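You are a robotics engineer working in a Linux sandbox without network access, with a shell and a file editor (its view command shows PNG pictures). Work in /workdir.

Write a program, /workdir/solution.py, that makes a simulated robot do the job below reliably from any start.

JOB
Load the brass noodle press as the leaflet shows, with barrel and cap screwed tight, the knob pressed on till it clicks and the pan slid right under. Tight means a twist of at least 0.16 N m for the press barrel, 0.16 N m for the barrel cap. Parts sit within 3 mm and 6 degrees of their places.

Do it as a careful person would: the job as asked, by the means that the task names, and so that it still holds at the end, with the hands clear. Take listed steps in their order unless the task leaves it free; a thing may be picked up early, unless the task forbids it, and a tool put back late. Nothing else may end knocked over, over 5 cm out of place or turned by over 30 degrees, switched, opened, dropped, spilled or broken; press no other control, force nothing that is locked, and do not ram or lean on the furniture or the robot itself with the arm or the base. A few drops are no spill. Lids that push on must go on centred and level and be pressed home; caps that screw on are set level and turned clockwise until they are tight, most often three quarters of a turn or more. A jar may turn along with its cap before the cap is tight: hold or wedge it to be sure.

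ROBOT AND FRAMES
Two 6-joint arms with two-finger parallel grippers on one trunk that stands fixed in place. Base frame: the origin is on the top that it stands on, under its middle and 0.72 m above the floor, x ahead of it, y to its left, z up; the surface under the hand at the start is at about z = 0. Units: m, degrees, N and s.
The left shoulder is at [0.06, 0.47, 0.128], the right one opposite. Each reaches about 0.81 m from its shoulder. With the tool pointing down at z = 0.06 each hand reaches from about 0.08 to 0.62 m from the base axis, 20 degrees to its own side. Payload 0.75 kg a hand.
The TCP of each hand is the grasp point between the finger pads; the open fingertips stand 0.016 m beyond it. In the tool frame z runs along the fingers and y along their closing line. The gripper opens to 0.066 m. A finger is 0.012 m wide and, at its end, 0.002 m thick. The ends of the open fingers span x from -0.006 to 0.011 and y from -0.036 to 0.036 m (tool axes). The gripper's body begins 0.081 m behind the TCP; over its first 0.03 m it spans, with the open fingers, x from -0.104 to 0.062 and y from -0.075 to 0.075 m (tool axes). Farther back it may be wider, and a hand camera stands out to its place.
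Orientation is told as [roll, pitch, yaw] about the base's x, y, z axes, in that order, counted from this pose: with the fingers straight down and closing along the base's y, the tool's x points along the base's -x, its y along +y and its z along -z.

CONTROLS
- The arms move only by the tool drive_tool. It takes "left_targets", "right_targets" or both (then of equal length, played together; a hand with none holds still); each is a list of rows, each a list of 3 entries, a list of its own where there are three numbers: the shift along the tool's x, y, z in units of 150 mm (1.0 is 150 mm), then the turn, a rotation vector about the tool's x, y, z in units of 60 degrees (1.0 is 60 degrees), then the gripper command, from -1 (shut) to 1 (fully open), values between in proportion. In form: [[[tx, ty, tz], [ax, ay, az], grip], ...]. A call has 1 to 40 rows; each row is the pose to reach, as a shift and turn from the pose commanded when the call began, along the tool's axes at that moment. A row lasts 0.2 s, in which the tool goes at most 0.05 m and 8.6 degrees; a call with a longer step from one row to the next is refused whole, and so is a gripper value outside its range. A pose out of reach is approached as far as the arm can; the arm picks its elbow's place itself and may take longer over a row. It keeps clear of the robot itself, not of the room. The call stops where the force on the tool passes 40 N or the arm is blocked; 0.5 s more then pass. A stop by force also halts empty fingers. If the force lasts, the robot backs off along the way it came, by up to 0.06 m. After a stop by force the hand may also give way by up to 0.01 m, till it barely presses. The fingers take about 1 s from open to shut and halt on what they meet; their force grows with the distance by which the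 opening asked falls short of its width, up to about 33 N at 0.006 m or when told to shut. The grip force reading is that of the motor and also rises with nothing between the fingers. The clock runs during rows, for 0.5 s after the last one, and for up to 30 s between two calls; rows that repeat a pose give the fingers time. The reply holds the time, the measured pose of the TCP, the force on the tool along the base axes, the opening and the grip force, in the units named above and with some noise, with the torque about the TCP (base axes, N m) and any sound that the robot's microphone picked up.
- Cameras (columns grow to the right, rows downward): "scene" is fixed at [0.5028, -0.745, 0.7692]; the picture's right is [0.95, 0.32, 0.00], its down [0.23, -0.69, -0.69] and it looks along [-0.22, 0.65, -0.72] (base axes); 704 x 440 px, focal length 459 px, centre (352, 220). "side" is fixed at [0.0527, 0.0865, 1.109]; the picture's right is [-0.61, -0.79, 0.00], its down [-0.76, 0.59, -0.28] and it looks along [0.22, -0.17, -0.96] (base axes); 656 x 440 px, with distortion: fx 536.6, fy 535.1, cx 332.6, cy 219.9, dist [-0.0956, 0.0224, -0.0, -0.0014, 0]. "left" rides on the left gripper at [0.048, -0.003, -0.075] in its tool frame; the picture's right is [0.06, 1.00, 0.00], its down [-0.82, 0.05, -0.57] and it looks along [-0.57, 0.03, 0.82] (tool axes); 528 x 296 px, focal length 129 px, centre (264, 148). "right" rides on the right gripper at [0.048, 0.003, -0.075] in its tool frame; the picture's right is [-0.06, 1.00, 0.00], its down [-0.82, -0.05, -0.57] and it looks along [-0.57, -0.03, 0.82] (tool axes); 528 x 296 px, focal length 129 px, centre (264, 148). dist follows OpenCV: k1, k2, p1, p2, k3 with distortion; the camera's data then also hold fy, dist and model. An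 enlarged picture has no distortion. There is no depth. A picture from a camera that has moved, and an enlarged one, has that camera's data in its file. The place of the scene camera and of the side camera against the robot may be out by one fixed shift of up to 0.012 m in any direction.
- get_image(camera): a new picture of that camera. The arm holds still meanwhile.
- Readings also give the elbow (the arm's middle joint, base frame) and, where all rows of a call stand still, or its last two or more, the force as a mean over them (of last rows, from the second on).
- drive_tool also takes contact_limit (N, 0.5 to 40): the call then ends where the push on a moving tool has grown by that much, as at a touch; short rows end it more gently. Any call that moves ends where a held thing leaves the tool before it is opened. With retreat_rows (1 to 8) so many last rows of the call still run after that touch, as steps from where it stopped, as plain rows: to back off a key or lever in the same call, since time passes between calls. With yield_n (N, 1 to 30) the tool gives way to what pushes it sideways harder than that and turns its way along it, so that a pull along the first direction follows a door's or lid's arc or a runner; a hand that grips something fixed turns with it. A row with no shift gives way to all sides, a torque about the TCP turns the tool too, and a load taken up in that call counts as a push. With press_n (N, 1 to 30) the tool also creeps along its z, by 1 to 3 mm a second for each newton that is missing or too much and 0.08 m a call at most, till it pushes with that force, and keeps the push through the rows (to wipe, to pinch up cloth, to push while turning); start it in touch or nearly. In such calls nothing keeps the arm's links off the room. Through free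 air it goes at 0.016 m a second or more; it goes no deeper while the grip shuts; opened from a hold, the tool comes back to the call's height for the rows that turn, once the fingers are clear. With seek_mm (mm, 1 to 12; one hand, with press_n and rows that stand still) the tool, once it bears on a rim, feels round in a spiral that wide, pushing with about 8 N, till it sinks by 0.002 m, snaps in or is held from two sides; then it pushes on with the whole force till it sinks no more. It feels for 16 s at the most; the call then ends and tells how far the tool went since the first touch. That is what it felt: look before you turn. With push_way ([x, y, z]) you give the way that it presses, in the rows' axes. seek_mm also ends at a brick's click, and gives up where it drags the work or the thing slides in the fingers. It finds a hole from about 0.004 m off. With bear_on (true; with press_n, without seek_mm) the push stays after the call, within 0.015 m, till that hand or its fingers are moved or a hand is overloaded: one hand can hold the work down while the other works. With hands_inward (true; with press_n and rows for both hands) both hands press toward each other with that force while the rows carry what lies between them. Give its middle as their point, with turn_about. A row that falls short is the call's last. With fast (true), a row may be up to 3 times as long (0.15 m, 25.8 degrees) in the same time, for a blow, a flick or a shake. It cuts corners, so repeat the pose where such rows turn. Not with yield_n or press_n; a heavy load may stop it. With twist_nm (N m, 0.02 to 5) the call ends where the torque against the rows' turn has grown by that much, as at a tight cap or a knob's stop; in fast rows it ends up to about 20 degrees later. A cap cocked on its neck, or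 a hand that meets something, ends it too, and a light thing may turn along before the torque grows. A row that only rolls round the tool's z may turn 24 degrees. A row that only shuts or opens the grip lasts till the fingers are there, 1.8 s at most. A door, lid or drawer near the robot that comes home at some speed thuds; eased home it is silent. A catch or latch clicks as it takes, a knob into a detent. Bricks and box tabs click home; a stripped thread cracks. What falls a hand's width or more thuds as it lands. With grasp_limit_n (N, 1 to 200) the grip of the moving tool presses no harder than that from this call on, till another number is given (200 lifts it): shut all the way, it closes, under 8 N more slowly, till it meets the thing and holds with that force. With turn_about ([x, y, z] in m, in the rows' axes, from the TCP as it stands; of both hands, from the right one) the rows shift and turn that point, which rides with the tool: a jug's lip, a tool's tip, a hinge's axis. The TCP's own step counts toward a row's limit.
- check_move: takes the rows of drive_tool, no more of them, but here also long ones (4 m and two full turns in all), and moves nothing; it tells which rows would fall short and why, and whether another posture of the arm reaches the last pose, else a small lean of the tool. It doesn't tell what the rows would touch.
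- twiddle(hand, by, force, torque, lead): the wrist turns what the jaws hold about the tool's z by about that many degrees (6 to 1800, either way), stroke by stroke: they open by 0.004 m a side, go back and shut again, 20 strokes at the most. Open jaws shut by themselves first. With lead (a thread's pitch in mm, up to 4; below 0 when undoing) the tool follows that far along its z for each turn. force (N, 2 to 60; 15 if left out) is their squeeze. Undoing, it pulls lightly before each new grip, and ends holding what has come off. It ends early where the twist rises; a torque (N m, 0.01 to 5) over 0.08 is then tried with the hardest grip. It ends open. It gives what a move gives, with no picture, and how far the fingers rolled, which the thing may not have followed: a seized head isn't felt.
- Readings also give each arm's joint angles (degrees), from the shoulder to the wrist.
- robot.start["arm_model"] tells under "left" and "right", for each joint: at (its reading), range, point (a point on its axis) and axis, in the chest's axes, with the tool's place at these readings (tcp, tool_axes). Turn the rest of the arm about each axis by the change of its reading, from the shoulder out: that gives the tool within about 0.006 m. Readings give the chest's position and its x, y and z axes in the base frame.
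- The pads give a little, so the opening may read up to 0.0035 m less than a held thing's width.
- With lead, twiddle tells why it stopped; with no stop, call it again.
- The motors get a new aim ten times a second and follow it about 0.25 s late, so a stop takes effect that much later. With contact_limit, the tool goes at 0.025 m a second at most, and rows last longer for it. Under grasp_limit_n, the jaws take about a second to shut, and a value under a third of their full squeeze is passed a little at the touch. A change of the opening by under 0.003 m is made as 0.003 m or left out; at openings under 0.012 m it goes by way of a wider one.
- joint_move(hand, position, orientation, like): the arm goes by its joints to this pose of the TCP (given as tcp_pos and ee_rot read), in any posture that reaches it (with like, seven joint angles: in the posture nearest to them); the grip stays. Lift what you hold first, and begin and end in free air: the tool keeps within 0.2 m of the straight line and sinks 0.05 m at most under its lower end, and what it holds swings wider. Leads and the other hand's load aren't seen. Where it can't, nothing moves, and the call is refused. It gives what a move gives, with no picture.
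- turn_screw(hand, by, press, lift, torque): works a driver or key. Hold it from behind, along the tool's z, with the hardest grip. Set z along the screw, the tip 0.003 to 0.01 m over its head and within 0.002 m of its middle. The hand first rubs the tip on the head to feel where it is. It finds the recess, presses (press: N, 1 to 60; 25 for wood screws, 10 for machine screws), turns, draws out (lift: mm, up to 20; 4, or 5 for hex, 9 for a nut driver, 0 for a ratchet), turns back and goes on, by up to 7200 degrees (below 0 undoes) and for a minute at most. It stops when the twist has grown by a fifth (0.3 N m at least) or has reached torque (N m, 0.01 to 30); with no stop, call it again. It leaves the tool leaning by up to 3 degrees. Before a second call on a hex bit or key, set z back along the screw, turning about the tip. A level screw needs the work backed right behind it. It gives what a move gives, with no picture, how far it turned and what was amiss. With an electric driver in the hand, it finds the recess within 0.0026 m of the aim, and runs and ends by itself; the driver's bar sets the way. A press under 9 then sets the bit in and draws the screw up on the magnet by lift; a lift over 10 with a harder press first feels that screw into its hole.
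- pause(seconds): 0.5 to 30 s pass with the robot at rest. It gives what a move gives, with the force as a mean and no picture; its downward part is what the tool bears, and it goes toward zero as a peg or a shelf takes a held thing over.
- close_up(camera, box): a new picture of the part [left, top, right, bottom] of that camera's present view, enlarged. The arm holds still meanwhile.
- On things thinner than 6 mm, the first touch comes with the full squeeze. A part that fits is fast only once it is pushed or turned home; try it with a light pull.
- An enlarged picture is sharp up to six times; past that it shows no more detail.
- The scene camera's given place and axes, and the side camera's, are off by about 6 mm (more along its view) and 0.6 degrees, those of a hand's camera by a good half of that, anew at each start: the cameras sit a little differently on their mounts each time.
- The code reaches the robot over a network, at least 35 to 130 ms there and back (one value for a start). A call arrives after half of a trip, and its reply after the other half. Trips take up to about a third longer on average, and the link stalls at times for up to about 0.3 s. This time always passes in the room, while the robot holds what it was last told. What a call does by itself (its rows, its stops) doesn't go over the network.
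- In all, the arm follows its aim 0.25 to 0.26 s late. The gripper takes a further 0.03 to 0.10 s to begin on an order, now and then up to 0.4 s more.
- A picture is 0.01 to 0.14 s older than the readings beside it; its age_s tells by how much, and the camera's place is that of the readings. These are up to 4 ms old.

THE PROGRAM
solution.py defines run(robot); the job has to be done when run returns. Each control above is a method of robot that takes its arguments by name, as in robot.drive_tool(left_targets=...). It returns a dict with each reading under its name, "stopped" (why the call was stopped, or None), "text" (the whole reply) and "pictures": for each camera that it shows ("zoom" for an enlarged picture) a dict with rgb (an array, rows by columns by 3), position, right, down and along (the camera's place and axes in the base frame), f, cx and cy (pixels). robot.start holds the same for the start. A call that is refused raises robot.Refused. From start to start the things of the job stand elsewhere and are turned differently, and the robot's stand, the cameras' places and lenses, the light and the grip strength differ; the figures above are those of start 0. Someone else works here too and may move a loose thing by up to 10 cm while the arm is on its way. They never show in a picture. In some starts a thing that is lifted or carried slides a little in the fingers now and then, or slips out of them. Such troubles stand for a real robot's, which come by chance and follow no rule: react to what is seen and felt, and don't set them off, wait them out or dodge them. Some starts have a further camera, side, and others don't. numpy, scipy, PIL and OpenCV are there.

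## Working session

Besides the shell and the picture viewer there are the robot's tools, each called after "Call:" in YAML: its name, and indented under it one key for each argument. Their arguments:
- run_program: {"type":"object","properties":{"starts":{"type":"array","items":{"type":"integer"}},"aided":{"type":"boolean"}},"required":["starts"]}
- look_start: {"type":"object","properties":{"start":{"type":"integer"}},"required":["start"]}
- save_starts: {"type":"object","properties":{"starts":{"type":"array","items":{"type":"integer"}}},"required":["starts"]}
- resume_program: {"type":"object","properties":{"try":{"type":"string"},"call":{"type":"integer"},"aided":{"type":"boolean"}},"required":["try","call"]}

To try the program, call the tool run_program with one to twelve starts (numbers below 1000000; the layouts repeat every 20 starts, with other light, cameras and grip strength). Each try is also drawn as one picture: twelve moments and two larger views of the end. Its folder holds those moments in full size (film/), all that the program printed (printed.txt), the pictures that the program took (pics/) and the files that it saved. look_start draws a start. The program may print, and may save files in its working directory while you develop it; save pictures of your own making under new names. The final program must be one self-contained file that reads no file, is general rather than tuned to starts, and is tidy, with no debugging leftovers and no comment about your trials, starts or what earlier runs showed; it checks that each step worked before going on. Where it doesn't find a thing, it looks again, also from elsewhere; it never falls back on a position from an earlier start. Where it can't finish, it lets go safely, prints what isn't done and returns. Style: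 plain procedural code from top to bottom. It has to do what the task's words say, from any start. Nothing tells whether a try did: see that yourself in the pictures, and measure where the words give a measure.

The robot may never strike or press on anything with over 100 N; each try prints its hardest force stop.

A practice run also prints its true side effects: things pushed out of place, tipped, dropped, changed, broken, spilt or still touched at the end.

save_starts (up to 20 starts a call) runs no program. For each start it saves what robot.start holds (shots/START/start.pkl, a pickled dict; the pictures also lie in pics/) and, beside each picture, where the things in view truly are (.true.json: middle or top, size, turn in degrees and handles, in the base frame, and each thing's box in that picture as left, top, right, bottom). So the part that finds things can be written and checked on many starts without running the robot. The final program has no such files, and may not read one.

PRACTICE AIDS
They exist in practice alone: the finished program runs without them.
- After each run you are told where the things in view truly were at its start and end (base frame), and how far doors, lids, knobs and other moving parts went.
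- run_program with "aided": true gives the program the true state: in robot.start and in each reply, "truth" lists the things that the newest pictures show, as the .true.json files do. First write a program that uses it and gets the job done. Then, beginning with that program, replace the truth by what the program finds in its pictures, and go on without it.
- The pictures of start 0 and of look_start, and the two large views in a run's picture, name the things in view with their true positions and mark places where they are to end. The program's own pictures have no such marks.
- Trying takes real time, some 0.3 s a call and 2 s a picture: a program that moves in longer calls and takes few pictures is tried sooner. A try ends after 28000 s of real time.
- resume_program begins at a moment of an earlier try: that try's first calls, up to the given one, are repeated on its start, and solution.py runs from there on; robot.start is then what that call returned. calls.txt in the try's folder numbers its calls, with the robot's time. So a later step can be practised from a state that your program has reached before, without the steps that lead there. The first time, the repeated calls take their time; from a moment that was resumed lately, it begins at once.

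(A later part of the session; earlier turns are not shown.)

```bash
cd /workdir && cat src/5_room.py src/6_look.py
```

```text
# ---------------------------------------------------------------- keeping clear

def rod(radius, low, high):
    return (-radius, radius, -radius, radius, low, high, radius)


# Hulls are boxes (x from, to, y from, to, z from, to) with upright edges rounded by a radius.
HULLS = {
    "stand": [(-42, 42, -70, 70, 74, 90, 0), (-85, 62, -78, 78, 0, 14, 0), (-40, 40, 46, 64, 0, 90, 0),
              (-40, 40, -64, -46, 0, 90, 0), (-15, 15, -105, 105, 0, 9, 0), rod(23.5, 90, 97)],
    "die cup": [rod(19, 0, 17)],
    "dough": [rod(15, 0, 45)],
    "barrel": [rod(28, 0, 14.4), rod(23, 0, 80)],
    "piston": [rod(19, 0, 11), rod(5, 0, 88)],
    "cap": [rod(28, 0, 16.4)],
    "knob": [rod(14, 0, 15), rod(21, 15, 31)],
    "pan": [(-50, 50, -43, 43, 0, 40, 9), (-99, -50, -6, 6, 18, 38, 0)],
    "leaflet": [(0, 120, -210, 210, 0, 306, 0)],
    "saucer": [rod(43, 0, 6)],
    "colander": [rod(85, 0, 45), rod(105, 0, 80), rod(122, 80, 125), rod(150, 115, 127)],
    "pole": [rod(18, 0, 900)],
    "pole foot": [rod(50, 0, 43), (-36, 36, -36, 36, 0, 58, 4), rod(32, 0, 98)],
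    "arm base": [rod(105, 0, 25), rod(70, 0, 170)],
    "forearm": [rod(45, -60, 340)],
    "hand": [(-9, 16, -40, 40, -25, 16, 0), (-20, 29, -48, 48, -81, -25, 0), (-31, 64, -76, 76, -120, -68, 20),
             (-115, 0, -28, 28, -155, -92, 0), rod(42, -240, -110)],
}
POLE = shift(0, 0, 0.09) @ turn(Y, -16 * DEG)


def hand_balls(opening):
    """Balls (x, y, z, radius) that fill the gripper, in the tool frame."""
    balls = [(x, y, -90, 19) for x in (-12, 12) for y in range(-57, 58, 19)]
    balls += [(50, 0, -79, 14), (34, 0, -94, 12), (-38, 0, -128, 20), (-60, 0, -128, 20)]
    balls += [(x, y, z, 16) for x, z in [(-76, -136), (-87, -124), (-98, -112)] for y in (-11, 11)]
    balls += [(0, 0, z, 42) for z in (-130, -165, -200)]
    for z in np.linspace(14.3, -70, 13):
        low, high, thick = (np.interp(z, FINGER[:, 0], column) for column in FINGER.T[1:])
        balls += [(x, side * (opening / MM / 2 + y), z, 1) for x in np.linspace(low + 1, high - 1, 3)
                  for y in (1, thick - 1) for side in (1, -1)]
    return np.array(balls) * MM


def skin(name, spacing):
    """Points spread over a thing's edges."""
    edges = SHAPES[name]["edges"]
    points = (edges[:, 0] + np.linspace(0, 1, 25)[:, None, None] * (edges[:, 1] - edges[:, 0])).reshape(-1, 3)
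    return points[np.unique(np.round(points / spacing), axis=0, return_index=True)[1]]


def distance_to(points, name, pose):
    """The distance of points from a thing's hull, below 0 inside it."""
    local, nearest = apply(inv(pose), points) / MM, np.inf
    for *spans, radius in HULLS[name]:
        low, high = np.reshape(spans, (3, 2)).T
        beyond = abs(local - (low + high) / 2) - (high - low) / 2 + [radius, radius, 0]
        across = norm(np.maximum(beyond[..., :2], 0)) + np.minimum(beyond[..., :2].max(-1), 0) - radius
        both = np.stack([across, beyond[..., Z]], -1)
        nearest = np.minimum(nearest, norm(np.maximum(both, 0)) + np.minimum(both.max(-1), 0))
    return nearest * MM


def obstacles(world, skip=()):
    fixed = [("pole", POLE), ("pole foot", np.eye(4))]
    fixed += [("arm base", shift(*arm["shoulder"][:2], 0)) for arm in world["arms"].values()]
    return fixed + [(name, pose) for name, pose in world["things"].items() if name not in skip]


def other_arm(world, arm):
    return next(other for other in world["arms"].values() if other is not arm)


def clearance(world, arm, joints, balls, skip=()):
    """For each set of true joint angles, the least gap between arm and room."""
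    forearm, tool = links(arm, np.atleast_2d(joints))
    points = np.concatenate([apply(tool, balls[:, :3]), apply(forearm, np.outer([0.1, 0.17, 0.24], [0, 0, 1]))], 1)
    radii = np.r_[balls[:, 3], [0.04] * 3]
    gaps = points[..., Z] + 0.006 * (radii < 0.002)
    other = other_arm(world, arm)
    for name, pose in [*obstacles(world, skip), *zip(("forearm", "hand"), links(other, true_joints(other)))]:
        near = norm(points - pose[:3, 3]).min(1) < norm(np.abs(HULLS[name]).max(0)[:6].reshape(3, 2).max(1)) * MM + 0.1
        gaps[near] = np.minimum(gaps[near], distance_to(points[near], name, pose))
    return np.minimum((gaps - radii).min(1), 0.05)


def arm_balls(arm):
    """The balls of the hand, and points on what it holds as balls of no size."""
    points = apply(arm["held"][1], skin(arm["held"][0], 0.012)) if arm["held"] else np.zeros((0, 3))
    return np.concatenate([hand_balls(arm["opening"]), np.pad(points, [(0, 0), (0, 1)])])


def find_route(world, arm, ends, wide):
    """The shortest free route between two sets of true joint angles, over a cloud of waypoints; or None.

    Away from the ends it keeps a gap as wide as given to everything.
    """
    balls, random = arm_balls(arm), np.random.default_rng(int(wide / MM))
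    gaps, spots = clearance(world, arm, ends, balls), tool_at(arm, ends)[:, :3, 3]

    def free(joints):
        away = norm(tool_at(arm, joints)[:, None, :3, 3] - spots)
        return clearance(world, arm, joints, balls) > np.minimum((gaps - 0.002 + 4 * wide * away).min(1), wide)

    def passable(first, last):
        path = np.array(steps_between(arm, first, last, 0.012))
        return all(free(path[k::4]).all() for k in (2, 0, 1, 3) if k < len(path))

    @lru_cache(None)
    def linked(i, j):
        return i == j or passable(points[i], points[j])

    if passable(*ends):
        return ends[1:]
    shares = np.clip(random.uniform(-0.7, 1.7, (240, 1)) + np.eye(6)[5] * random.normal(0, 0.4, (240, 1)), 0, 1)
    sideways = 0.6 + 2 * norm(spots[1] - spots[0])
    offsets = random.normal((0, 0, 0.9), (sideways, sideways, 0.6), (240, 3)) * random.uniform(0.02, 0.16, (240, 1))
    points = joints_for(arm, shift(*offsets.T) @ tool_at(arm, ends[0] + shares * (ends[1] - ends[0])))
    points = np.concatenate([ends, points[(slack(arm, points) > 0) & free(points)]])
    lengths = norm((points[:, None] - points) * [1, 1, 1, 0.6, 0.6, 0.2]) + 0.05 * (1 - np.eye(len(points)))
    order = np.argsort(lengths[0, :, None] + lengths + lengths[1], axis=None)
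    for i, j in zip(*np.unravel_index(order, lengths.shape)):
        if linked.cache_info().misses < 600 and linked(0, i) and linked(j, 1) and linked(i, j):
            return points[[k for k in dict.fromkeys((i, j, 1)) if k != 0]]
    return None


def travel(world, arm, goal):
    """Moves the tool to a pose through free air."""
    ends = np.array([true_joints(arm), joints_for(arm, goal)])
    if slack(arm, ends[1]) < -2 * DEG:
        raise Setback(f"the {arm['hand']} arm cannot reach the place")
    for wide in (0.025, 0.018, 0.013, 0.009):
        route = find_route(world, arm, ends, wide)
        if route is not None:
            return follow(arm, route, 0.045 if arm["held"] is None else 0.035)
    raise Setback(f"the {arm['hand']} arm has no free way")


def parking(arm):
    return hand_pose(0.24, 0.48 * SIDE[arm["hand"]], 0.3)


def is_parked(arm):
    return norm(true_tool(arm)[:3, 3] - parking(arm)[:3, 3]) < 0.05


def park(world, arm):
    if not is_parked(arm):
        travel(world, arm, parking(arm))


def park_both(world):
    """Parks the hands, the one farther from the stand first."""
    stand = world["things"]["stand"][:2, 3]
    for arm in sorted(world["arms"].values(), key=lambda arm: -norm(true_tool(arm)[:2, 3] - stand)):
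        park(world, arm)


# ---------------------------------------------------------------- looking

RING = np.array([0, 0, 0.097])


def corners(name, pose, margin=0.0):
    """The corners of a box round a thing."""
    points = SHAPES[name]["faces"].reshape(-1, 3)
    spans = zip(points.min(0) - margin, points.max(0) + margin)
    return apply(pose, np.stack(np.meshgrid(*spans), -1).reshape(-1, 3))


def bodies(world, skip=()):
    """Shapes and poses of all things, the held ones too."""
    held = {arm["held"][0]: true_tool(arm) @ arm["held"][1] for arm in world["arms"].values() if arm["held"]}
    return [(SHAPES[name], pose) for name, pose in {**world["things"], **held}.items() if name not in skip]


def post(radius, low, high):
    return lathe([(0, low), (radius, low), (radius, high), (0, high)], ROBOT, 10)


def robot_covers(world, looking=None):
    """Rough bodies of the robot, but for the arm whose camera is looking."""
    covers = [(post(52, 0, 45), np.eye(4)), (post(36, 45, 98), np.eye(4)), (post(22, 0, 580), POLE),
              (block((-150, -90), (-70, 70), (660, 750), ROBOT), np.eye(4))]
    for arm in world["arms"].values():
        joints = true_joints(arm)
        forearm, tool = links(arm, joints)
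        upper_arm = shift(*arm["shoulder"]) @ turn(Z, joints[0]) @ turn(Y, joints[1])
        covers += [(post(*size), shift(*arm["shoulder"][:2], 0)) for size in [(112, 0, 22), (72, 0, 160)]]
        if arm is not looking:
            covers += [(post(42, 0, 320), upper_arm), (post(52, -70, 110), forearm), (post(32, 110, 320), forearm),
                       (post(58, -210, -65), tool), (block((-115, 0), (-30, 30), (-155, -90), ROBOT), tool),
                       (fingers(arm["opening"]), tool)]
    return covers


def enlarge(robot, camera, pose, points):
    """A new picture of the part of the camera's view that holds the points, or of all of it."""
    lens = view_of(robot.start["pictures"][camera], pose, np.float32(1))
    low, high = np.zeros(2), lens["size"]
    if points is not None:
        spots = np.clip(project(lens, points), low, high)
        size = lens["size"] * np.clip(np.max((np.ptp(spots, axis=0) + 8) / lens["size"]), 1 / 6, 1)
        low = np.clip((spots.min(0) + spots.max(0) - size) / 2, 0, lens["size"] - size)
        high = low + size
    return robot.close_up(camera=camera, box=[float(value) for value in (*low, *high)])["pictures"]["zoom"]


def look(world, arm, points=None):
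    """A view from the hand's camera, enlarged round the points."""
    camera = arm["camera"] @ arm["mount"]
    picture = enlarge(arm["robot"], arm["hand"], true_tool(arm) @ camera, points)
    read = joints_for(arm, told_pose(picture) @ inv(arm["camera"]))
    tool = tool_at(arm, read + arm["offsets"])
    covers = robot_covers(world, arm) + [(fingers(arm["opening"]), tool)]
    return dict(view_of(picture, tool @ camera, arm["cast"], covers), read=read, tool=tool)


def look_fixed(world, camera, points=None):
    """A view from a fixed camera, enlarged round the points."""
    pose, cast_of_camera = world["cameras"][camera]
    return view_of(enlarge(world["robot"], camera, pose, points), pose, cast_of_camera, robot_covers(world))


def viewpoint(world, arm, target, distance, heading=0.0, tilt=20 * DEG):
    """A free tool pose from which the camera has the target clear of the fingers.

    Distance, heading (counted from the arm's own direction) and tilt are kept as nearly as can be.
    """
    bearing = np.arctan2(*(target - arm["shoulder"])[[Y, X]])
    headings, tilts = np.mgrid[-120:121:15, 0:71:7].reshape(2, -1) * DEG
    for away in distance + np.array([0, 0.05, 0.1]):
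        sight = arm["camera"][:3, 3] + away * np.array([-np.sin(10 * DEG), 0, np.cos(10 * DEG)])
        poses = shift(*target) @ hand_pose(0, 0, 0, bearing + headings, tilts) @ shift(*-sight)
        joints = joints_for(arm, poses)
        good = (slack(arm, joints) > 3 * DEG) & (clearance(world, arm, joints, arm_balls(arm)) > 0.03)
        if good.any():
            return poses[good][np.argmin(np.hypot(headings - heading, 2 * (tilts - tilt))[good])]
    raise Setback(f"the {arm['hand']} arm has no place to look from")


def calibrate(world):
    """Finds the stand's place, the joints' offsets and the cameras' mounts that best explain all sightings."""
    arms, stand = list(world["arms"].values()), world["things"]["stand"]
    scales = np.r_[[1.2 * DEG] * 3, [3 * DEG] * 3, [3 * MM] * 3, [0.35 * DEG] * 3]

    def placed(values):
        return shift(*values[:2], 0) @ stand @ turn(Z, values[2])

    def misses(values):
        rows = [values[:3] / [0.03, 0.03, 0.2]]
        for arm, own in zip(arms, values[3:].reshape(-1, 12)):
            camera = arm["camera"] @ from_vector(own[6:])
            rows.append(own / scales)
            if arm["tips"] is not None:
                rows.append((apply(inv(camera), PAD) - arm["tips"]) / (0.5 * MM))
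            if arm["sightings"]:
                read, seen, weight = map(np.array, zip(*arm["sightings"]))
                errors = inv(placed(values) @ shift(*RING)) @ tool_at(arm, read + own[:6]) @ camera @ seen
                errors = np.c_[errors[:, :3, 3], Rotation.from_matrix(errors[:, :3, :3]).as_rotvec()]
                errors = np.einsum("nij,nj->ni", weight, errors)
                rows.append((errors / (1 + norm(errors)[:, None] ** 2 / 25) ** 0.25).ravel())
        return np.concatenate(rows)

    begin = np.concatenate([np.zeros(3)] + [np.r_[arm["offsets"], to_vector(arm["mount"])] for arm in arms])
    values = least_squares(misses, begin, x_scale=0.01, max_nfev=12).x
    for arm, own in zip(arms, values[3:].reshape(-1, 12)):
        arm["offsets"], arm["mount"] = own[:6], from_vector(own[6:])
    change = placed(values) @ inv(stand)
    world["things"] = {name: change @ pose for name, pose in world["things"].items()}
    world["cameras"] = {name: (change @ pose, gains) for name, (pose, gains) in world["cameras"].items()}


def fit_stand(world, view, rough=False):
    """Fits the stand to a view, whose camera may be centimetres off if rough."""
    stand, others = world["things"]["stand"], bodies(world, ["stand"])
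    if rough:
        stand = slide(view, SHAPES["stand"], stand, 0.08, open_part(view, others))[0]
    spread = np.array([0.01, 0.01, 0.01, 0.03, 0.03, 0.03]) * (3 if rough else 0.5)
    return fit([view], SHAPES["stand"], stand, spread, 0.02 if rough else 0.004, others, stand @ shift(*RING))


def sight_stand(world, arm, rough=False):
    """Looks at the stand and learns from it where the hand is. Tells whether it saw the stand."""
    view = look(world, arm, corners("stand", world["things"]["stand"], 0.04 if rough else 0.003))
    found = fit_stand(world, view, rough)
    if found["score"] < 0.5 or found["count"] < 60:
        return False
    doubt = np.linalg.inv(found["known"]) + np.diag([0.25 * MM] * 3 + [0.1 * DEG] * 3) ** 2
    weight = np.linalg.cholesky(np.linalg.inv(doubt)).T
    arm["sightings"].append((view["read"], inv(view["pose"]) @ found["pose"] @ shift(*RING), weight))
    calibrate(world)
    return True


def sight_fingers(world, arm):
    """Measures where the camera has the open fingers' pads."""
    tips = fingers(arm["opening"], FINGER[-2:], BLACK)
    view = look(world, arm, apply(true_tool(arm), [(0.012, y, -0.005) for y in (-0.046, 0.046)]))
    view["covers"] = [(fingers(arm["opening"], FINGER[:-1], BLACK), view["tool"])]
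    found = fit([view], tips, view["tool"], [0.004] * 3 + [0.003] * 3, 0.004, pivot=view["tool"] @ shift(*PAD))
    if found["score"] > 0.35:
        arm["tips"] = apply(inv(view["pose"]) @ found["pose"], PAD)


def find_stand(view):
    """The best fit of the stand to a view's patches of wood."""
    usable, best = open_part(view, []), dict(score=0.0)
    for place, width in patches(view, WOOD, usable, 0.06):
        for heading in (0, 20 * DEG, -20 * DEG) if width > 0.05 else ():
            pose, match = slide(view, SHAPES["stand"], shift(*place[:2], 0) @ turn(Z, heading), 0.1, usable)
            found = fit([view], SHAPES["stand"], pose, [0.03, 0.03, 0.02, 0.03, 0.03, 0.2], 0.02)
            if match > 0.3 and found["score"] > best["score"]:
                best = found
    return best


def register_camera(world, camera):
    """Corrects a fixed camera's pose by where it sees the stand."""
    stand, (pose, cast_of_camera) = world["things"]["stand"], world["cameras"][camera]
    view = look_fixed(world, camera, corners("stand", stand, 0.035))
    rough = slide(view, SHAPES["stand"], stand, 0.06, open_part(view, []))[0]
    found = fit([view], SHAPES["stand"], rough, [0.025] * 3 + [0.01] * 3, 0.015)
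    if found["score"] > 0.45:
        world["cameras"][camera] = stand @ inv(found["pose"]) @ pose, cast_of_camera


def get_bearings(world):
    """Finds the stand, and by it the true places of both hands and of all cameras."""
    arms = list(world["arms"].values())
    for arm in arms:
        reset_command(arm)
        park(world, arm)
    found = max((find_stand(look_fixed(world, camera)) for camera in world["cameras"]), key=lambda f: f["score"])
    for arm, x in [(arm, x) for x in (0.3, 0.18, 0.42) for arm in arms]:
        if found["score"] < 0.55:
            travel(world, arm, viewpoint(world, arm, np.array([x, 0, 0.05]), 0.4))
            found = find_stand(look(world, arm))
            park(world, arm)
    if found["score"] < 0.55:
        raise Setback("the stand is nowhere to be seen")
    world["things"]["stand"] = shift(*found["pose"][:2, 3], 0) @ turn(Z, heading_of(found["pose"]))
    for arm in arms:
        sight_fingers(world, arm)
        for distance, heading, tilt in [(0.36, 0, 25), (0.3, 60, 14), (0.25, 0, 0), (0.27, -50, 28), (0.22, 0, 42),
                                        (0.32, 30, 35), (0.32, -30, 7), (0.3, 0, 21)]:
            if len(arm["sightings"]) < 5:
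                target = apply(world["things"]["stand"], [0, 0, 0.06])
                travel(world, arm, viewpoint(world, arm, target, distance, heading * DEG, tilt * DEG))
                sight_stand(world, arm, rough=len(arm["sightings"]) < 3)
        if len(arm["sightings"]) < 3:
            raise Setback(f"the {arm['hand']} camera does not make out the stand")
        park(world, arm)
    for camera in world["cameras"]:
        register_camera(world, camera)


def new_world(robot):
    cameras = {name: (told_pose(picture), colour_cast(picture))
               for name, picture in robot.start["pictures"].items() if name not in SIDE}
    return dict(robot=robot, arms={hand: new_arm(robot, hand) for hand in SIDE}, cameras=cameras, things={},
                fitted=set(), overviews=0, shunned=[], last_grip=[])
```

```bash
cd /workdir && cat src/7_find.py src/8_handle.py
```

```text
# ---------------------------------------------------------------- finding things

ON_TABLE = np.array([0.01, 0.01, 0.0005, 0.003, 0.003, 0.3])
# Things of no telling colour are found by their level edges, at these heights.
RIMS = {"pan": (0.039,), "colander": (0.125,), "leaflet": (0.0, 0.264)}
# Heights of the level faces on which a part may lie.
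FLOORS = {"saucer": (0.006,), "stand": (0.014, 0.09)}
CELL, FIRST_CELL, CELLS = 0.0025, np.array([-0.2, -0.75]), (460, 600)
# Places (x, y, heading, tilt) from which the left hand overlooks the table; the right one mirrors them.
LOOKOUTS = [[(0.3, 0.32, 90, 0), (0.3, 0.22, 90, 24)],
            [(0.15, 0.2, 30, 0), (0.38, 0.15, 120, 10)],
            [(0.2, 0.4, 0, 15), (0.2, 0.12, 60, 20)]]
PARTS = ["die cup", "dough", "barrel", "piston", "cap", "knob", "pan"]


def table_cells(height):
    """A fine grid of points on a level plane."""
    cells = np.stack(np.meshgrid(*map(np.arange, CELLS)), -1) * CELL + FIRST_CELL
    return np.dstack([cells, np.full(cells.shape[:2], height)])


def in_sight(view, mask, points):
    """Pixels of a grid of points, and 1 for each point that lies in the open part of the view."""
    near = apply(inv(view["pose"]), points)
    spots = pixels(view, near)
    return spots, np.uint8(np.all((spots > 0) & (spots < view["size"]), -1) & (near[..., Z] > 0.03)) * sample(mask, spots)


def peaks(votes, count):
    """Place and vote of the best cells that lie apart from each other."""
    found = []
    for _ in range(count):
        _, vote, _, cell = cv2.minMaxLoc(votes)
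        found.append((np.array(cell) * CELL + FIRST_CELL, vote))
        cv2.circle(votes, cell, 16, 0, -1)
    return found


def edge_field(views, masks, height):
    """The views' edges laid on a level plane, as a map of cosine and sine of twice their direction."""
    total, count = 0, 1.0
    for view, mask in zip(views, masks):
        spots, seen = in_sight(view, mask, table_cells(height))
        seen = cv2.erode(seen, np.ones((3, 3), np.uint8))
        dy, dx = np.gradient(sample(cv2.GaussianBlur(np.log(view["rgb"][..., 2] + 20), (0, 0), 1), spots))
        weight = seen / (dx * dx + dy * dy + 0.06 ** 2)
        total, count = total + np.dstack([dx * dx - dy * dy, 2 * dx * dy]) * weight[..., None], count + seen
    return cv2.GaussianBlur(np.float32(total / count[..., None]), (0, 0), 1.2)


def rim_guesses(views, masks, name):
    """The poses at which most of a thing's level edges lie on the views' edges."""
    body, lean = SHAPES[name], LEANS[name][0]
    fields, found = [edge_field(views, masks, height) for height in RIMS[name]], []
    for heading in {"pan": range(0, 360, 6), "leaflet": range(-24, 25, 2)}.get(name, [0]):
        edges = apply(at_rest(name, (0, 0), lean, heading * DEG), body["edges"][body["sharp"]])
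        half, votes = int(abs(edges[..., :2]).max() / CELL) + 2, 0
        for field, height in zip(fields, RIMS[name]):
            stencil = np.zeros((2 * half + 1, 2 * half + 1, 2), np.float32)
            for ends in edges[np.all(abs(edges[..., Z] - height) < 0.002, 1)][..., :2]:
                twice = 2 * np.arctan2(*(ends[1] - ends[0])[::-1])
                if norm(ends[1] - ends[0]) > 0.004:
                    cv2.line(stencil, *np.round(ends / CELL + half).astype(int).tolist(), (-np.cos(twice), -np.sin(twice)))
            votes = votes + sum(cv2.filter2D(field[..., k], -1, stencil[..., k], borderType=cv2.BORDER_CONSTANT)
                                for k in range(2)) / np.sum(stencil ** 2) / len(fields)
        found += [(at_rest(name, place, lean, heading * DEG), vote) for place, vote in peaks(votes, 2)]
    return found


def streaks(views, masks, height, way):
    """For each cell of a level plane, how many views show a thin streak through it, and how many see the cell."""
    cells, votes = table_cells(height), 0.0
    for view, mask in zip(views, masks):
        light, across = np.log(view["rgb"] + 20), 0.008 * unit(np.cross(cells - view["pose"][:3, 3], way))
        (first, one), (last, other) = [in_sight(view, mask, cells + side * across) for side in (-1, 1)]
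        left, *inner, right = [sample(light, first + k * (last - first)) for k in (0, 0.32, 0.5, 0.68, 1)]
        streak = norm(inner - (left + right) / 2).max(0) - norm(left - right) / 2
        votes = votes + np.dstack([one * other * ramp(streak, 0.07, 0.35), one * other])
    return votes * within_reach(cells)[..., None]


def rod_guesses(views, masks, lean):
    """Poses at which the piston's rod lies on a thin streak in the views, as it does in any light."""
    if lean == 0:
        votes = sum(streaks(views, masks, height, [0, 0, 1]) for height in (0.02, 0.035, 0.05, 0.065, 0.08))
        return [(at_rest("piston", place, 0), vote) for place, vote in peaks(votes[..., 0] / (votes[..., 1] + 8), 6)]
    found = []
    for heading in SPINS[:12]:
        way = turn(Z, heading)[:3, X]
        across = streaks(views, masks, 0.011, way)
        votes = sum(np.roll(across, np.round(k * way[[Y, X]]).astype(int), (0, 1)) for k in range(-12, 13, 6))
        found += [(at_rest("piston", place, lean, heading), vote)
                  for place, vote in peaks(votes[..., 0] / (votes[..., 1] + 8), 2)]
    return [(at_rest("piston", apply(pose, [0, 0, along]), lean, heading_of(pose) + swap), vote)
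            for pose, vote in best_of("piston", found, 2) for along in np.arange(0.017, 0.072, 0.009)
            for swap in (0, np.pi)]


def floor_at(world, place):
    """The height of the face that a part over a place lies on."""
    return max([0.0] + [floor for name in FLOORS if name in world["things"] for floor in FLOORS[name]
                        if distance_to([*place[:2], floor], name, world["things"][name]) < 0.001])


def paint_vote(views, masks, name, pose):
    """How well a thing at a pose matches the paints in all views together. One view alone counts for little."""
    matches = [paint_match(view, SHAPES[name], pose, 0.004, mask) for view, mask in zip(views, masks)]
    return sum(table.max() for table, _, _ in matches) / (sum(share for _, _, share in matches) + 0.8)


def paint_guesses(world, views, masks, name, leans, floors):
    """Poses at which a thing would match patches of its paint, from the views that show each patch best."""
    body, groups, found = SHAPES[name], [], []
    size = norm(np.ptp(body["faces"], axis=(0, 1)))
    paint, height = body["paint"][0], apply(at_rest(name, (0, 0), leans[0]), middle_of(name))[Z]
    if name == "piston":
        paint, height = WHITE, 0.01
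    seen = [(norm(place - view["pose"][:3, 3]) / view["f"], k, place, floor)
            for k, view in enumerate(views) for floor in floors
            for place, width in patches(view, paint, masks[k], floor + height)
            if 0.18 < width / size < 0.9 and floor_at(world, place) == floor]
    for _, k, place, floor in sorted(seen, key=lambda entry: entry[0]):
        near = [group for group in groups if norm(group[0][1] - place) < 0.3 * size and group[0][2] == floor]
        if near:
            near[0].append((k, place, floor))
        else:
            groups.append([(k, place, floor)])
    for k, place, floor in [entry for group in groups for entry in group[:2]]:
        for lean in leans:
            slid = [slide(views[k], body, at_rest(name, place, lean, heading * DEG, floor), 0.3 * size, masks[k])
                    for heading in range(0, 360, 30 if lean % 180 else 360)]
            found += [pose for pose, match in sorted(slid, key=lambda entry: -entry[1])[:3] if match > 0.05]
    return [(pose, paint_vote(views, masks, name, pose)) for pose in found]


def alike(name, one, other):
    """Tells whether two poses of a thing are nearly the same."""
    points = np.array([(0, 0, 0), 2 * middle_of(name)] + [(-0.1, 0, 0)] * (name == "pan"))
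    return norm(apply(one, points) - apply(other, points)).max() < 0.2 * norm(np.ptp(SHAPES[name]["faces"], axis=(0, 1)))


def best_of(name, guesses, count):
    """The best guesses that differ from each other."""
    chosen = []
    for pose, match in sorted(guesses, key=lambda guess: -guess[1]):
        if len(chosen) < count and match > 0.05 and not any(alike(name, pose, other) for other, _ in chosen):
            chosen.append((pose, match))
    return chosen


def merit_of(views, masks, name, found, vote):
    """How well the views bear out a fit. The piston is told by its outline alone, for its paint changes with light."""
    if name == "piston":
        return found["score"] * found["count"] / (found["count"] + 20) - 0.2
    vote = vote if name in RIMS else paint_vote(views, masks, name, found["pose"])
    unusual = abs(lean_of(found["pose"]) / DEG - LEANS[name][0]) > 10
    return 0.5 * (max(vote, 0) + found["score"]) - 0.04 * unusual


def search(world, views, name, leans, support="saucer"):
    """The merit and the pose of the fit that the views bear out best for a thing.

    With the saucer as the support it looks on the table too.
    """
    body, others, on_table = SHAPES[name], bodies(world, [name, "saucer"]), support == "saucer"
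    hiding = bodies(world, [name] if name == "piston" and on_table else [name, support])
    if support == "stand":
        hiding.append((post(24, 90, 97), world["things"]["stand"]))
    masks = [open_part(view, hiding) for view in views]
    if name in RIMS:
        guesses = rim_guesses(views, masks, name)
    else:
        guesses = paint_guesses(world, views, masks, name, leans, FLOORS[support] + (0.0,) * on_table)
    guesses = best_of(name, guesses, 3 + 3 * len(leans))
    if name == "piston" and on_table:
        guesses += [guess for lean in leans for guess in rod_guesses(views, masks, lean)]
    results = [(0.0, None)]
    for pose, vote in guesses:
        showing = [view for view, mask in zip(views, masks) if paint_match(view, body, pose, 0, mask)[2] > 0.25]
        if showing:
            found = fit(showing, body, pose, ON_TABLE, 0.03 if name == "leaflet" else 0.008, others)
            results.append((merit_of(views, masks, name, found, vote), found["pose"]))
    return max(results, key=lambda result: result[0])


def overview(world):
    """Views of the whole table from the fixed cameras and from both hands, each time from other places."""
    lookouts = LOOKOUTS[world["overviews"] % len(LOOKOUTS)]
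    world["overviews"] += 1
    views = [look_fixed(world, camera, tile) for camera in world["cameras"] for tile in
             [None] + [[(x, y + side, 0) for x in (0, 0.6) for side in (-0.27, 0.27)] for y in (-0.25, 0.25)]]
    for hand, arm in world["arms"].items():
        for x, y, heading, tilt in lookouts:
            try:
                travel(world, arm, hand_pose(x, y * SIDE[hand], 0.3, -heading * DEG * SIDE[hand], tilt * DEG))
            except Setback:
                continue
            views += [look(world, arm, apply(true_tool(arm), [(u, v * k, 0.225) for u in (0.11, -0.12) for v in (-0.06, 0.33)]))
                      for k in (-1, 1)]
        park(world, arm)
    return views


def survey(world, names, fallen=False):
    """Finds the named things. For a missing part it looks again from elsewhere.

    A part that is missing or may have fallen is sought at any lean, and on the stand too.
    """
    for name in names:
        world["things"].pop(name, None)
    views = []
    for step in range(len(LOOKOUTS)):
        views += overview(world)
        for name in [name for name in names if name not in world["things"]]:
            anyhow = (fallen or step > 0) and name not in RIMS and name in PARTS
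            leans = LEANS[name] if anyhow or name == "dough" else LEANS[name][:1]
            merit, pose = max((search(world, views, name, leans, support) for support in list(FLOORS)[:1 + anyhow]),
                              key=lambda result: result[0])
            if merit > 0.34:
                world["things"][name] = pose
        if all(name in world["things"] for name in names if name in PARTS):
            return


# ---------------------------------------------------------------- planning grips

# For each part: height of the pads on its axis, its width there, and the grip's force.
GRIPS = {"die cup": (0.016, 0.038, 200), "dough": (0.034, 0.03, 3), "barrel": (0.055, 0.0458, 200),
         "piston": (0.072, 0.0098, 200), "cap": (0.012, 0.0556, 200), "knob": (0.022, 0.042, 200),
         "pan": (0.026, 0.014, 200)}
TILTS = np.arange(-142.5, 143, 7.5) * DEG


def grips(name):
    """Tool poses in a part's frame, by kind and spin. The spins of one kind hold a round part alike."""
    height = GRIPS[name][0]
    if name == "pan":
        tilts, flips = np.arange(-22.5, 61, 7.5) * DEG, turn(Z, np.array([0, np.pi]))[:, None]
        return (hand_pose(-0.065, 0, height, 0, tilts) @ flips @ shift(*-PAD)).reshape(-1, 1, 4, 4)
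    heights = np.where((abs(TILTS) > 91 * DEG) & (name in HOLES), 2 * middle_of(name)[Z] - height, height)
    return hand_pose(0, 0, heights[:, None], SPINS[None], TILTS[:, None]) @ shift(*-PAD)


def open_width(name):
    return min(GRIPS[name][1] + (0.02 if name == "pan" else 0.03), OPEN)


def effort(world, arm, name, poses, choices):
    """How awkward each of the grips is for taking a part through the poses; inf where it cannot."""
    tools = np.array([pose @ choices for pose in poses])
    joints = joints_for(arm, tools)
    room, tilt = slack(arm, joints).min(0), lean_of(tools[0] @ DOWN)
    good = (room > 1 * DEG) & (np.abs(np.diff(joints, axis=0)).max((0, -1)) < 60 * DEG) & (tilt < 80 * DEG)
    gaps = np.zeros(room.shape)
    if good.any():
        gaps[good] = clearance(world, arm, joints[:, good].reshape(-1, 6), hand_balls(open_width(name)),
                               [name]).reshape(len(tools), -1).min(0)
    cost = (ramp(room, 15 * DEG, 0) ** 2 + 2 * ramp(joints[..., 2].min(0), 70 * DEG, 17 * DEG) ** 2
            + 2 * ramp(gaps, 0.025, 0) ** 2 + tilt ** 2 + 3 * abs(tools[0, ..., Z, Y])
            + 0.1 * abs(joints[0, ..., 3]) + 0.1 * abs(joints[0, ..., 5]))
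    for tool in world["shunned"]:
        apart = inv(tool) @ tools[0]
        angle = np.arccos(np.clip((np.trace(apart, axis1=-2, axis2=-1) - 2) / 2, -1, 1))
        cost += 1.5 * ramp(norm(apart[..., :3, 3]), 0.05, 0.03) * ramp(angle, 55 * DEG, 20 * DEG)
    return np.where(good & (gaps > 0.002), cost, np.inf)


def best_grip(world, arm, name, poses, choices):
    costs = effort(world, arm, name, poses, choices)
    if not np.isfinite(costs.min()):
        raise Setback(f"the {arm['hand']} hand has no grip for the {name}")
    grip = choices[np.unravel_index(np.argmin(costs), costs.shape)]
    world["last_grip"] = [poses[0] @ grip]
    return grip


def lifting(pose):
    return [pose, raised(pose, 0.05)]


def efforts(world, name, poses):
    """The least effort for each arm and kind of grip."""
    return np.array([effort(world, arm, name, poses, grips(name)).min(1) for arm in world["arms"].values()])


def rest_places(world, name, lean):
    """Poses on the table with room for a part and a hand, the handiest first."""
    spots = np.stack(np.meshgrid(np.arange(0.08, 0.46, 0.02), np.arange(-0.4, 0.41, 0.02), [0.0]), -1).reshape(-1, 3)
    others = obstacles(world, [name])
    gaps = np.min([distance_to(spots, *thing) for thing in others], 0)
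    chosen = []
    for k in np.argsort(0.15 * abs(spots[:, Y]) + 0.1 * abs(spots[:, X] - 0.22) - np.minimum(gaps, 0.11)):
        if gaps[k] > 0.04 and all(norm(spots[k] - spot) > 0.08 for spot in chosen):
            chosen.append(spots[k])
    headings = range(0, 360, 45 if lean or name == "pan" else 360)
    places = [at_rest(name, spot, lean, heading * DEG) for spot in chosen[:7] for heading in headings]
    points = skin(name, 0.012)
    return [place for place in places if min(distance_to(apply(place, points), *thing).min() for thing in others) > 0.02]


def plan(world, name, way):
    """Chooses arm and kind of grip to take a part along a way.

    Where no single grip does that well, it also gives a place to put the part down in between.
    """
    pose = world["things"][name]
    first, last = efforts(world, name, lifting(pose)), efforts(world, name, way)
    costs, rest = first + last, None
    least, floor = costs.min(), first.min() + last.min()
    for lean in (0, *[lean for lean in LEANS[name] if abs(lean - 90) < 30 and lean_of(pose) > 45 * DEG]):
        for place in rest_places(world, name, lean) if least > floor + 3 else ():
            between = efforts(world, name, lifting(place))
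            total = (first + between).min() + (between + last).min() + 1
            if total < least:
                least, costs, rest = total, first + between, place
    if not np.isfinite(least):
        raise Setback(f"no hand can take the {name} from where it is")
    which, kind = np.unravel_index(np.argmin(costs), costs.shape)
    return list(world["arms"].values())[which], kind, rest


# ---------------------------------------------------------------- taking and leaving

def refit(world, arm, name, reach):
    """Looks at a part and corrects its pose, which may be off by reach. Returns the view."""
    body, guesses, others = SHAPES[name], [world["things"][name]], bodies(world, [name])
    view = look(world, arm, corners(name, guesses[0], 1.5 * reach))
    if reach > 0.005 and name != "pan":
        guesses.append(slide(view, body, guesses[0], reach, open_part(view, bodies(world, [name, "saucer"])))[0])
    spread = [reach, reach, 0.001, 0.008, 0.008, 0.15]
    found = max((fit([view], body, pose, spread, 0.5 * reach, others) for pose in guesses), key=lambda f: f["score"])
    if found["score"] < 0.65:
        wider = fit([view], body, found["pose"], [0.01, 0.01, *spread[2:]], 0.008, others)
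        found = wider if wider["score"] > found["score"] + 0.1 else found
    if found["score"] < 0.4:
        raise Setback(f"the {name} is not where it was")
    world["things"][name] = found["pose"]
    return view


def load_shape(arm):
    """The held part's body. The dough is as thin as the fingers have squeezed it."""
    name, pose = arm["held"]
    thin = min(arm["opening"] / GRIPS[name][1], 1) if name == "dough" else 1
    return moved(SHAPES[name], inv(pose) @ np.diag([1, thin, 1, 1]) @ pose)


def fit_load(world, arm, views, tool):
    """Measures how the held part sits in the fingers. Where the views do not show it, the last measure stands."""
    name, pose = arm["held"]
    body, others, best = load_shape(arm), bodies(world, [name]), dict(score=0.0)
    for size in (1, 3):
        if best["score"] < 0.6:
            spread = [0.002 * size, 0.001, 0.002 * size, 0.012, 0.04 * size, 0.02]
            found = fit(views, body, tool @ pose, spread, 0.003 * size, others, tool @ shift(*PAD))
            best = found if found["score"] > best["score"] + 0.05 else best
    if best["score"] > 0.35:
        arm["held"] = name, inv(tool) @ best["pose"]


def see_load(world, arm):
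    name, pose = arm["held"]
    view = look(world, arm, corners(name, true_tool(arm) @ pose, 0.008))
    fit_load(world, arm, [view], view["tool"])
    arm["held"] = name, inv(view["tool"]) @ right_way_round([view], name, view["tool"] @ arm["held"][1])


def reach_round(world, arm, name, grip):
    """Brings the open fingers down on both sides of a part, looking at it on the way."""
    things = world["things"]
    tool = things[name] @ grip
    above = corners(name, things[name])[:, Z].max() - apply(tool, PAD)[Z] + 0.02
    arm["asked"] = open_width(name)
    travel(world, arm, raised(tool, above + 0.015))
    for height, reach in [(above, 0.005), (0.008, 0.004)]:
        refit(world, arm, name, reach)
        creep(arm, raised(things[name] @ grip, height), PAD, step=0.004, give=0.012)
    refit(world, arm, name, 0.003)
    if creep(arm, things[name] @ grip, PAD) > (0.007 if name == "pan" else 0.003):
        raise Setback(f"the fingers do not get round the {name}")


def grasp(world, arm, name):
    """Shuts the fingers on a part and checks its width."""
    _, width, force = GRIPS[name]
    pose = inv(true_tool(arm)) @ world["things"][name]
    set_grip(arm, 0, force)
    if not width - (0.009 if name == "dough" else 0.005) < arm["opening"] < width + 0.003:
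        raise Setback(f"the fingers missed the {name}")
    gripped = [-0.065 * (name == "pan"), 0, GRIPS[name][0]]
    arm["held"], arm["gripped"] = (name, shift(0, -apply(pose, gripped)[Y], 0) @ pose), arm["opening"]
    del world["things"][name]


def lift(world, arm):
    """Lifts the held part straight up until it is clear of everything."""
    name, pose = arm["held"]
    points = apply(true_tool(arm) @ pose, skin(name, 0.012))
    for height in (0.04, 0.06, 0.08):
        if min(distance_to(points + [0, 0, height], *thing).min() for thing in obstacles(world)) > 0.007:
            break
    go_straight(arm, raised(true_tool(arm), height), 0.01)


def take(world, arm, name, kind):
    """Grips a part and lifts it. Tells whether it did so and the part lay the way round that it was thought to."""
    things = world["things"]
    axis, tool = things[name][:3, Z], things[name] @ best_grip(world, arm, name, lifting(things[name]), grips(name)[kind])
    bearing = np.arctan2(*(tool[:3, 3] - arm["shoulder"])[[Y, X]])
    heading = (heading_of(tool @ DOWN) - bearing + np.pi) % (2 * np.pi) - np.pi
    arm["asked"] = OPEN
    travel(world, arm, viewpoint(world, arm, apply(things[name], middle_of(name)), 0.22, heading, lean_of(tool @ DOWN)))
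    view = refit(world, arm, name, 0.02)
    things[name] = right_way_round([view], name, things[name])
    if things[name][:3, Z] @ axis < 0:
        return False
    reach_round(world, arm, name, best_grip(world, arm, name, lifting(things[name]), grips(name)[kind]))
    grasp(world, arm, name)
    lift(world, arm)
    see_load(world, arm)
    return (true_tool(arm) @ arm["held"][1])[:3, Z] @ axis > 0


def release(world, arm):
    name, pose = arm["held"]
    world["things"][name], arm["held"] = true_tool(arm) @ pose, None
    set_grip(arm, open_width(name))


def let_go(world, arm):
    """Opens the fingers and lifts them off the part."""
    release(world, arm)
    go_straight(arm, raised(true_tool(arm), 0.035), 0.01)


def holds(arm):
    """The tool's poses in the held part's frame; a round part may be spun."""
    name, pose = arm["held"]
    return turn(Z, np.zeros(1) if name == "pan" else SPINS) @ inv(pose)


def carry(world, arm, way):
    """Brings the held part to the last pose of a way, spun so that the arm can go the rest of it."""
    travel(world, arm, way[-1] @ best_grip(world, arm, arm["held"][0], way, holds(arm)))


def tool_for(arm, pose, tool):
    """The tool pose that gives the held part a pose, a round part spun as it is at the given tool pose."""
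    name, held = arm["held"]
    return pose @ turn(Z, 0 if name == "pan" else heading_of(levelled(inv(pose) @ tool @ held))) @ inv(held)


def put_down(world, arm, place):
    name = arm["held"][0]
    carry(world, arm, lifting(place))
    see_load(world, arm)
    goal = tool_for(arm, place, true_tool(arm))
    go_straight(arm, raised(goal, 0.012), 0.01)
    creep(arm, raised(goal, -0.001 if name == "dough" else -0.005), PAD)
    let_go(world, arm)
    pose = world["things"][name]
    world["things"][name] = raised(pose, place[Z, 3] - pose[Z, 3])


def fetch(world, name, way):
    """Gets a part into a hand that can take it along the way, and brings it to the way's last pose."""
    for _ in range(6):
        for arm in world["arms"].values():
            if arm["held"] and np.isfinite(effort(world, arm, name, way, holds(arm)).min()):
                carry(world, arm, way)
                return arm
            if arm["held"]:
                put_aside(world, arm)
        park_both(world)
        if name == "dough":
            ends = [world["things"][name], end_for_end(name, world["things"][name])]
            world["things"][name] = min(ends, key=lambda end: (efforts(world, name, lifting(end))
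                                                               + efforts(world, name, way)).min() + lean_of(end))
        arm, kind, rest = plan(world, name, way)
        if take(world, arm, name, kind) and rest is not None:
            put_down(world, arm, rest)
    raise Setback(f"no grip brings the {name} to the press")


def put_aside(world, arm):
    """Puts the held part down on a free spot of the table."""
    name = arm["held"][0]
    for place in [place for lean in LEANS[name] for place in rest_places(world, name, lean)]:
        if np.isfinite(effort(world, arm, name, lifting(place), holds(arm)).min()):
            return put_down(world, arm, place)
    raise Setback(f"there is no place to put the {name} down")
```

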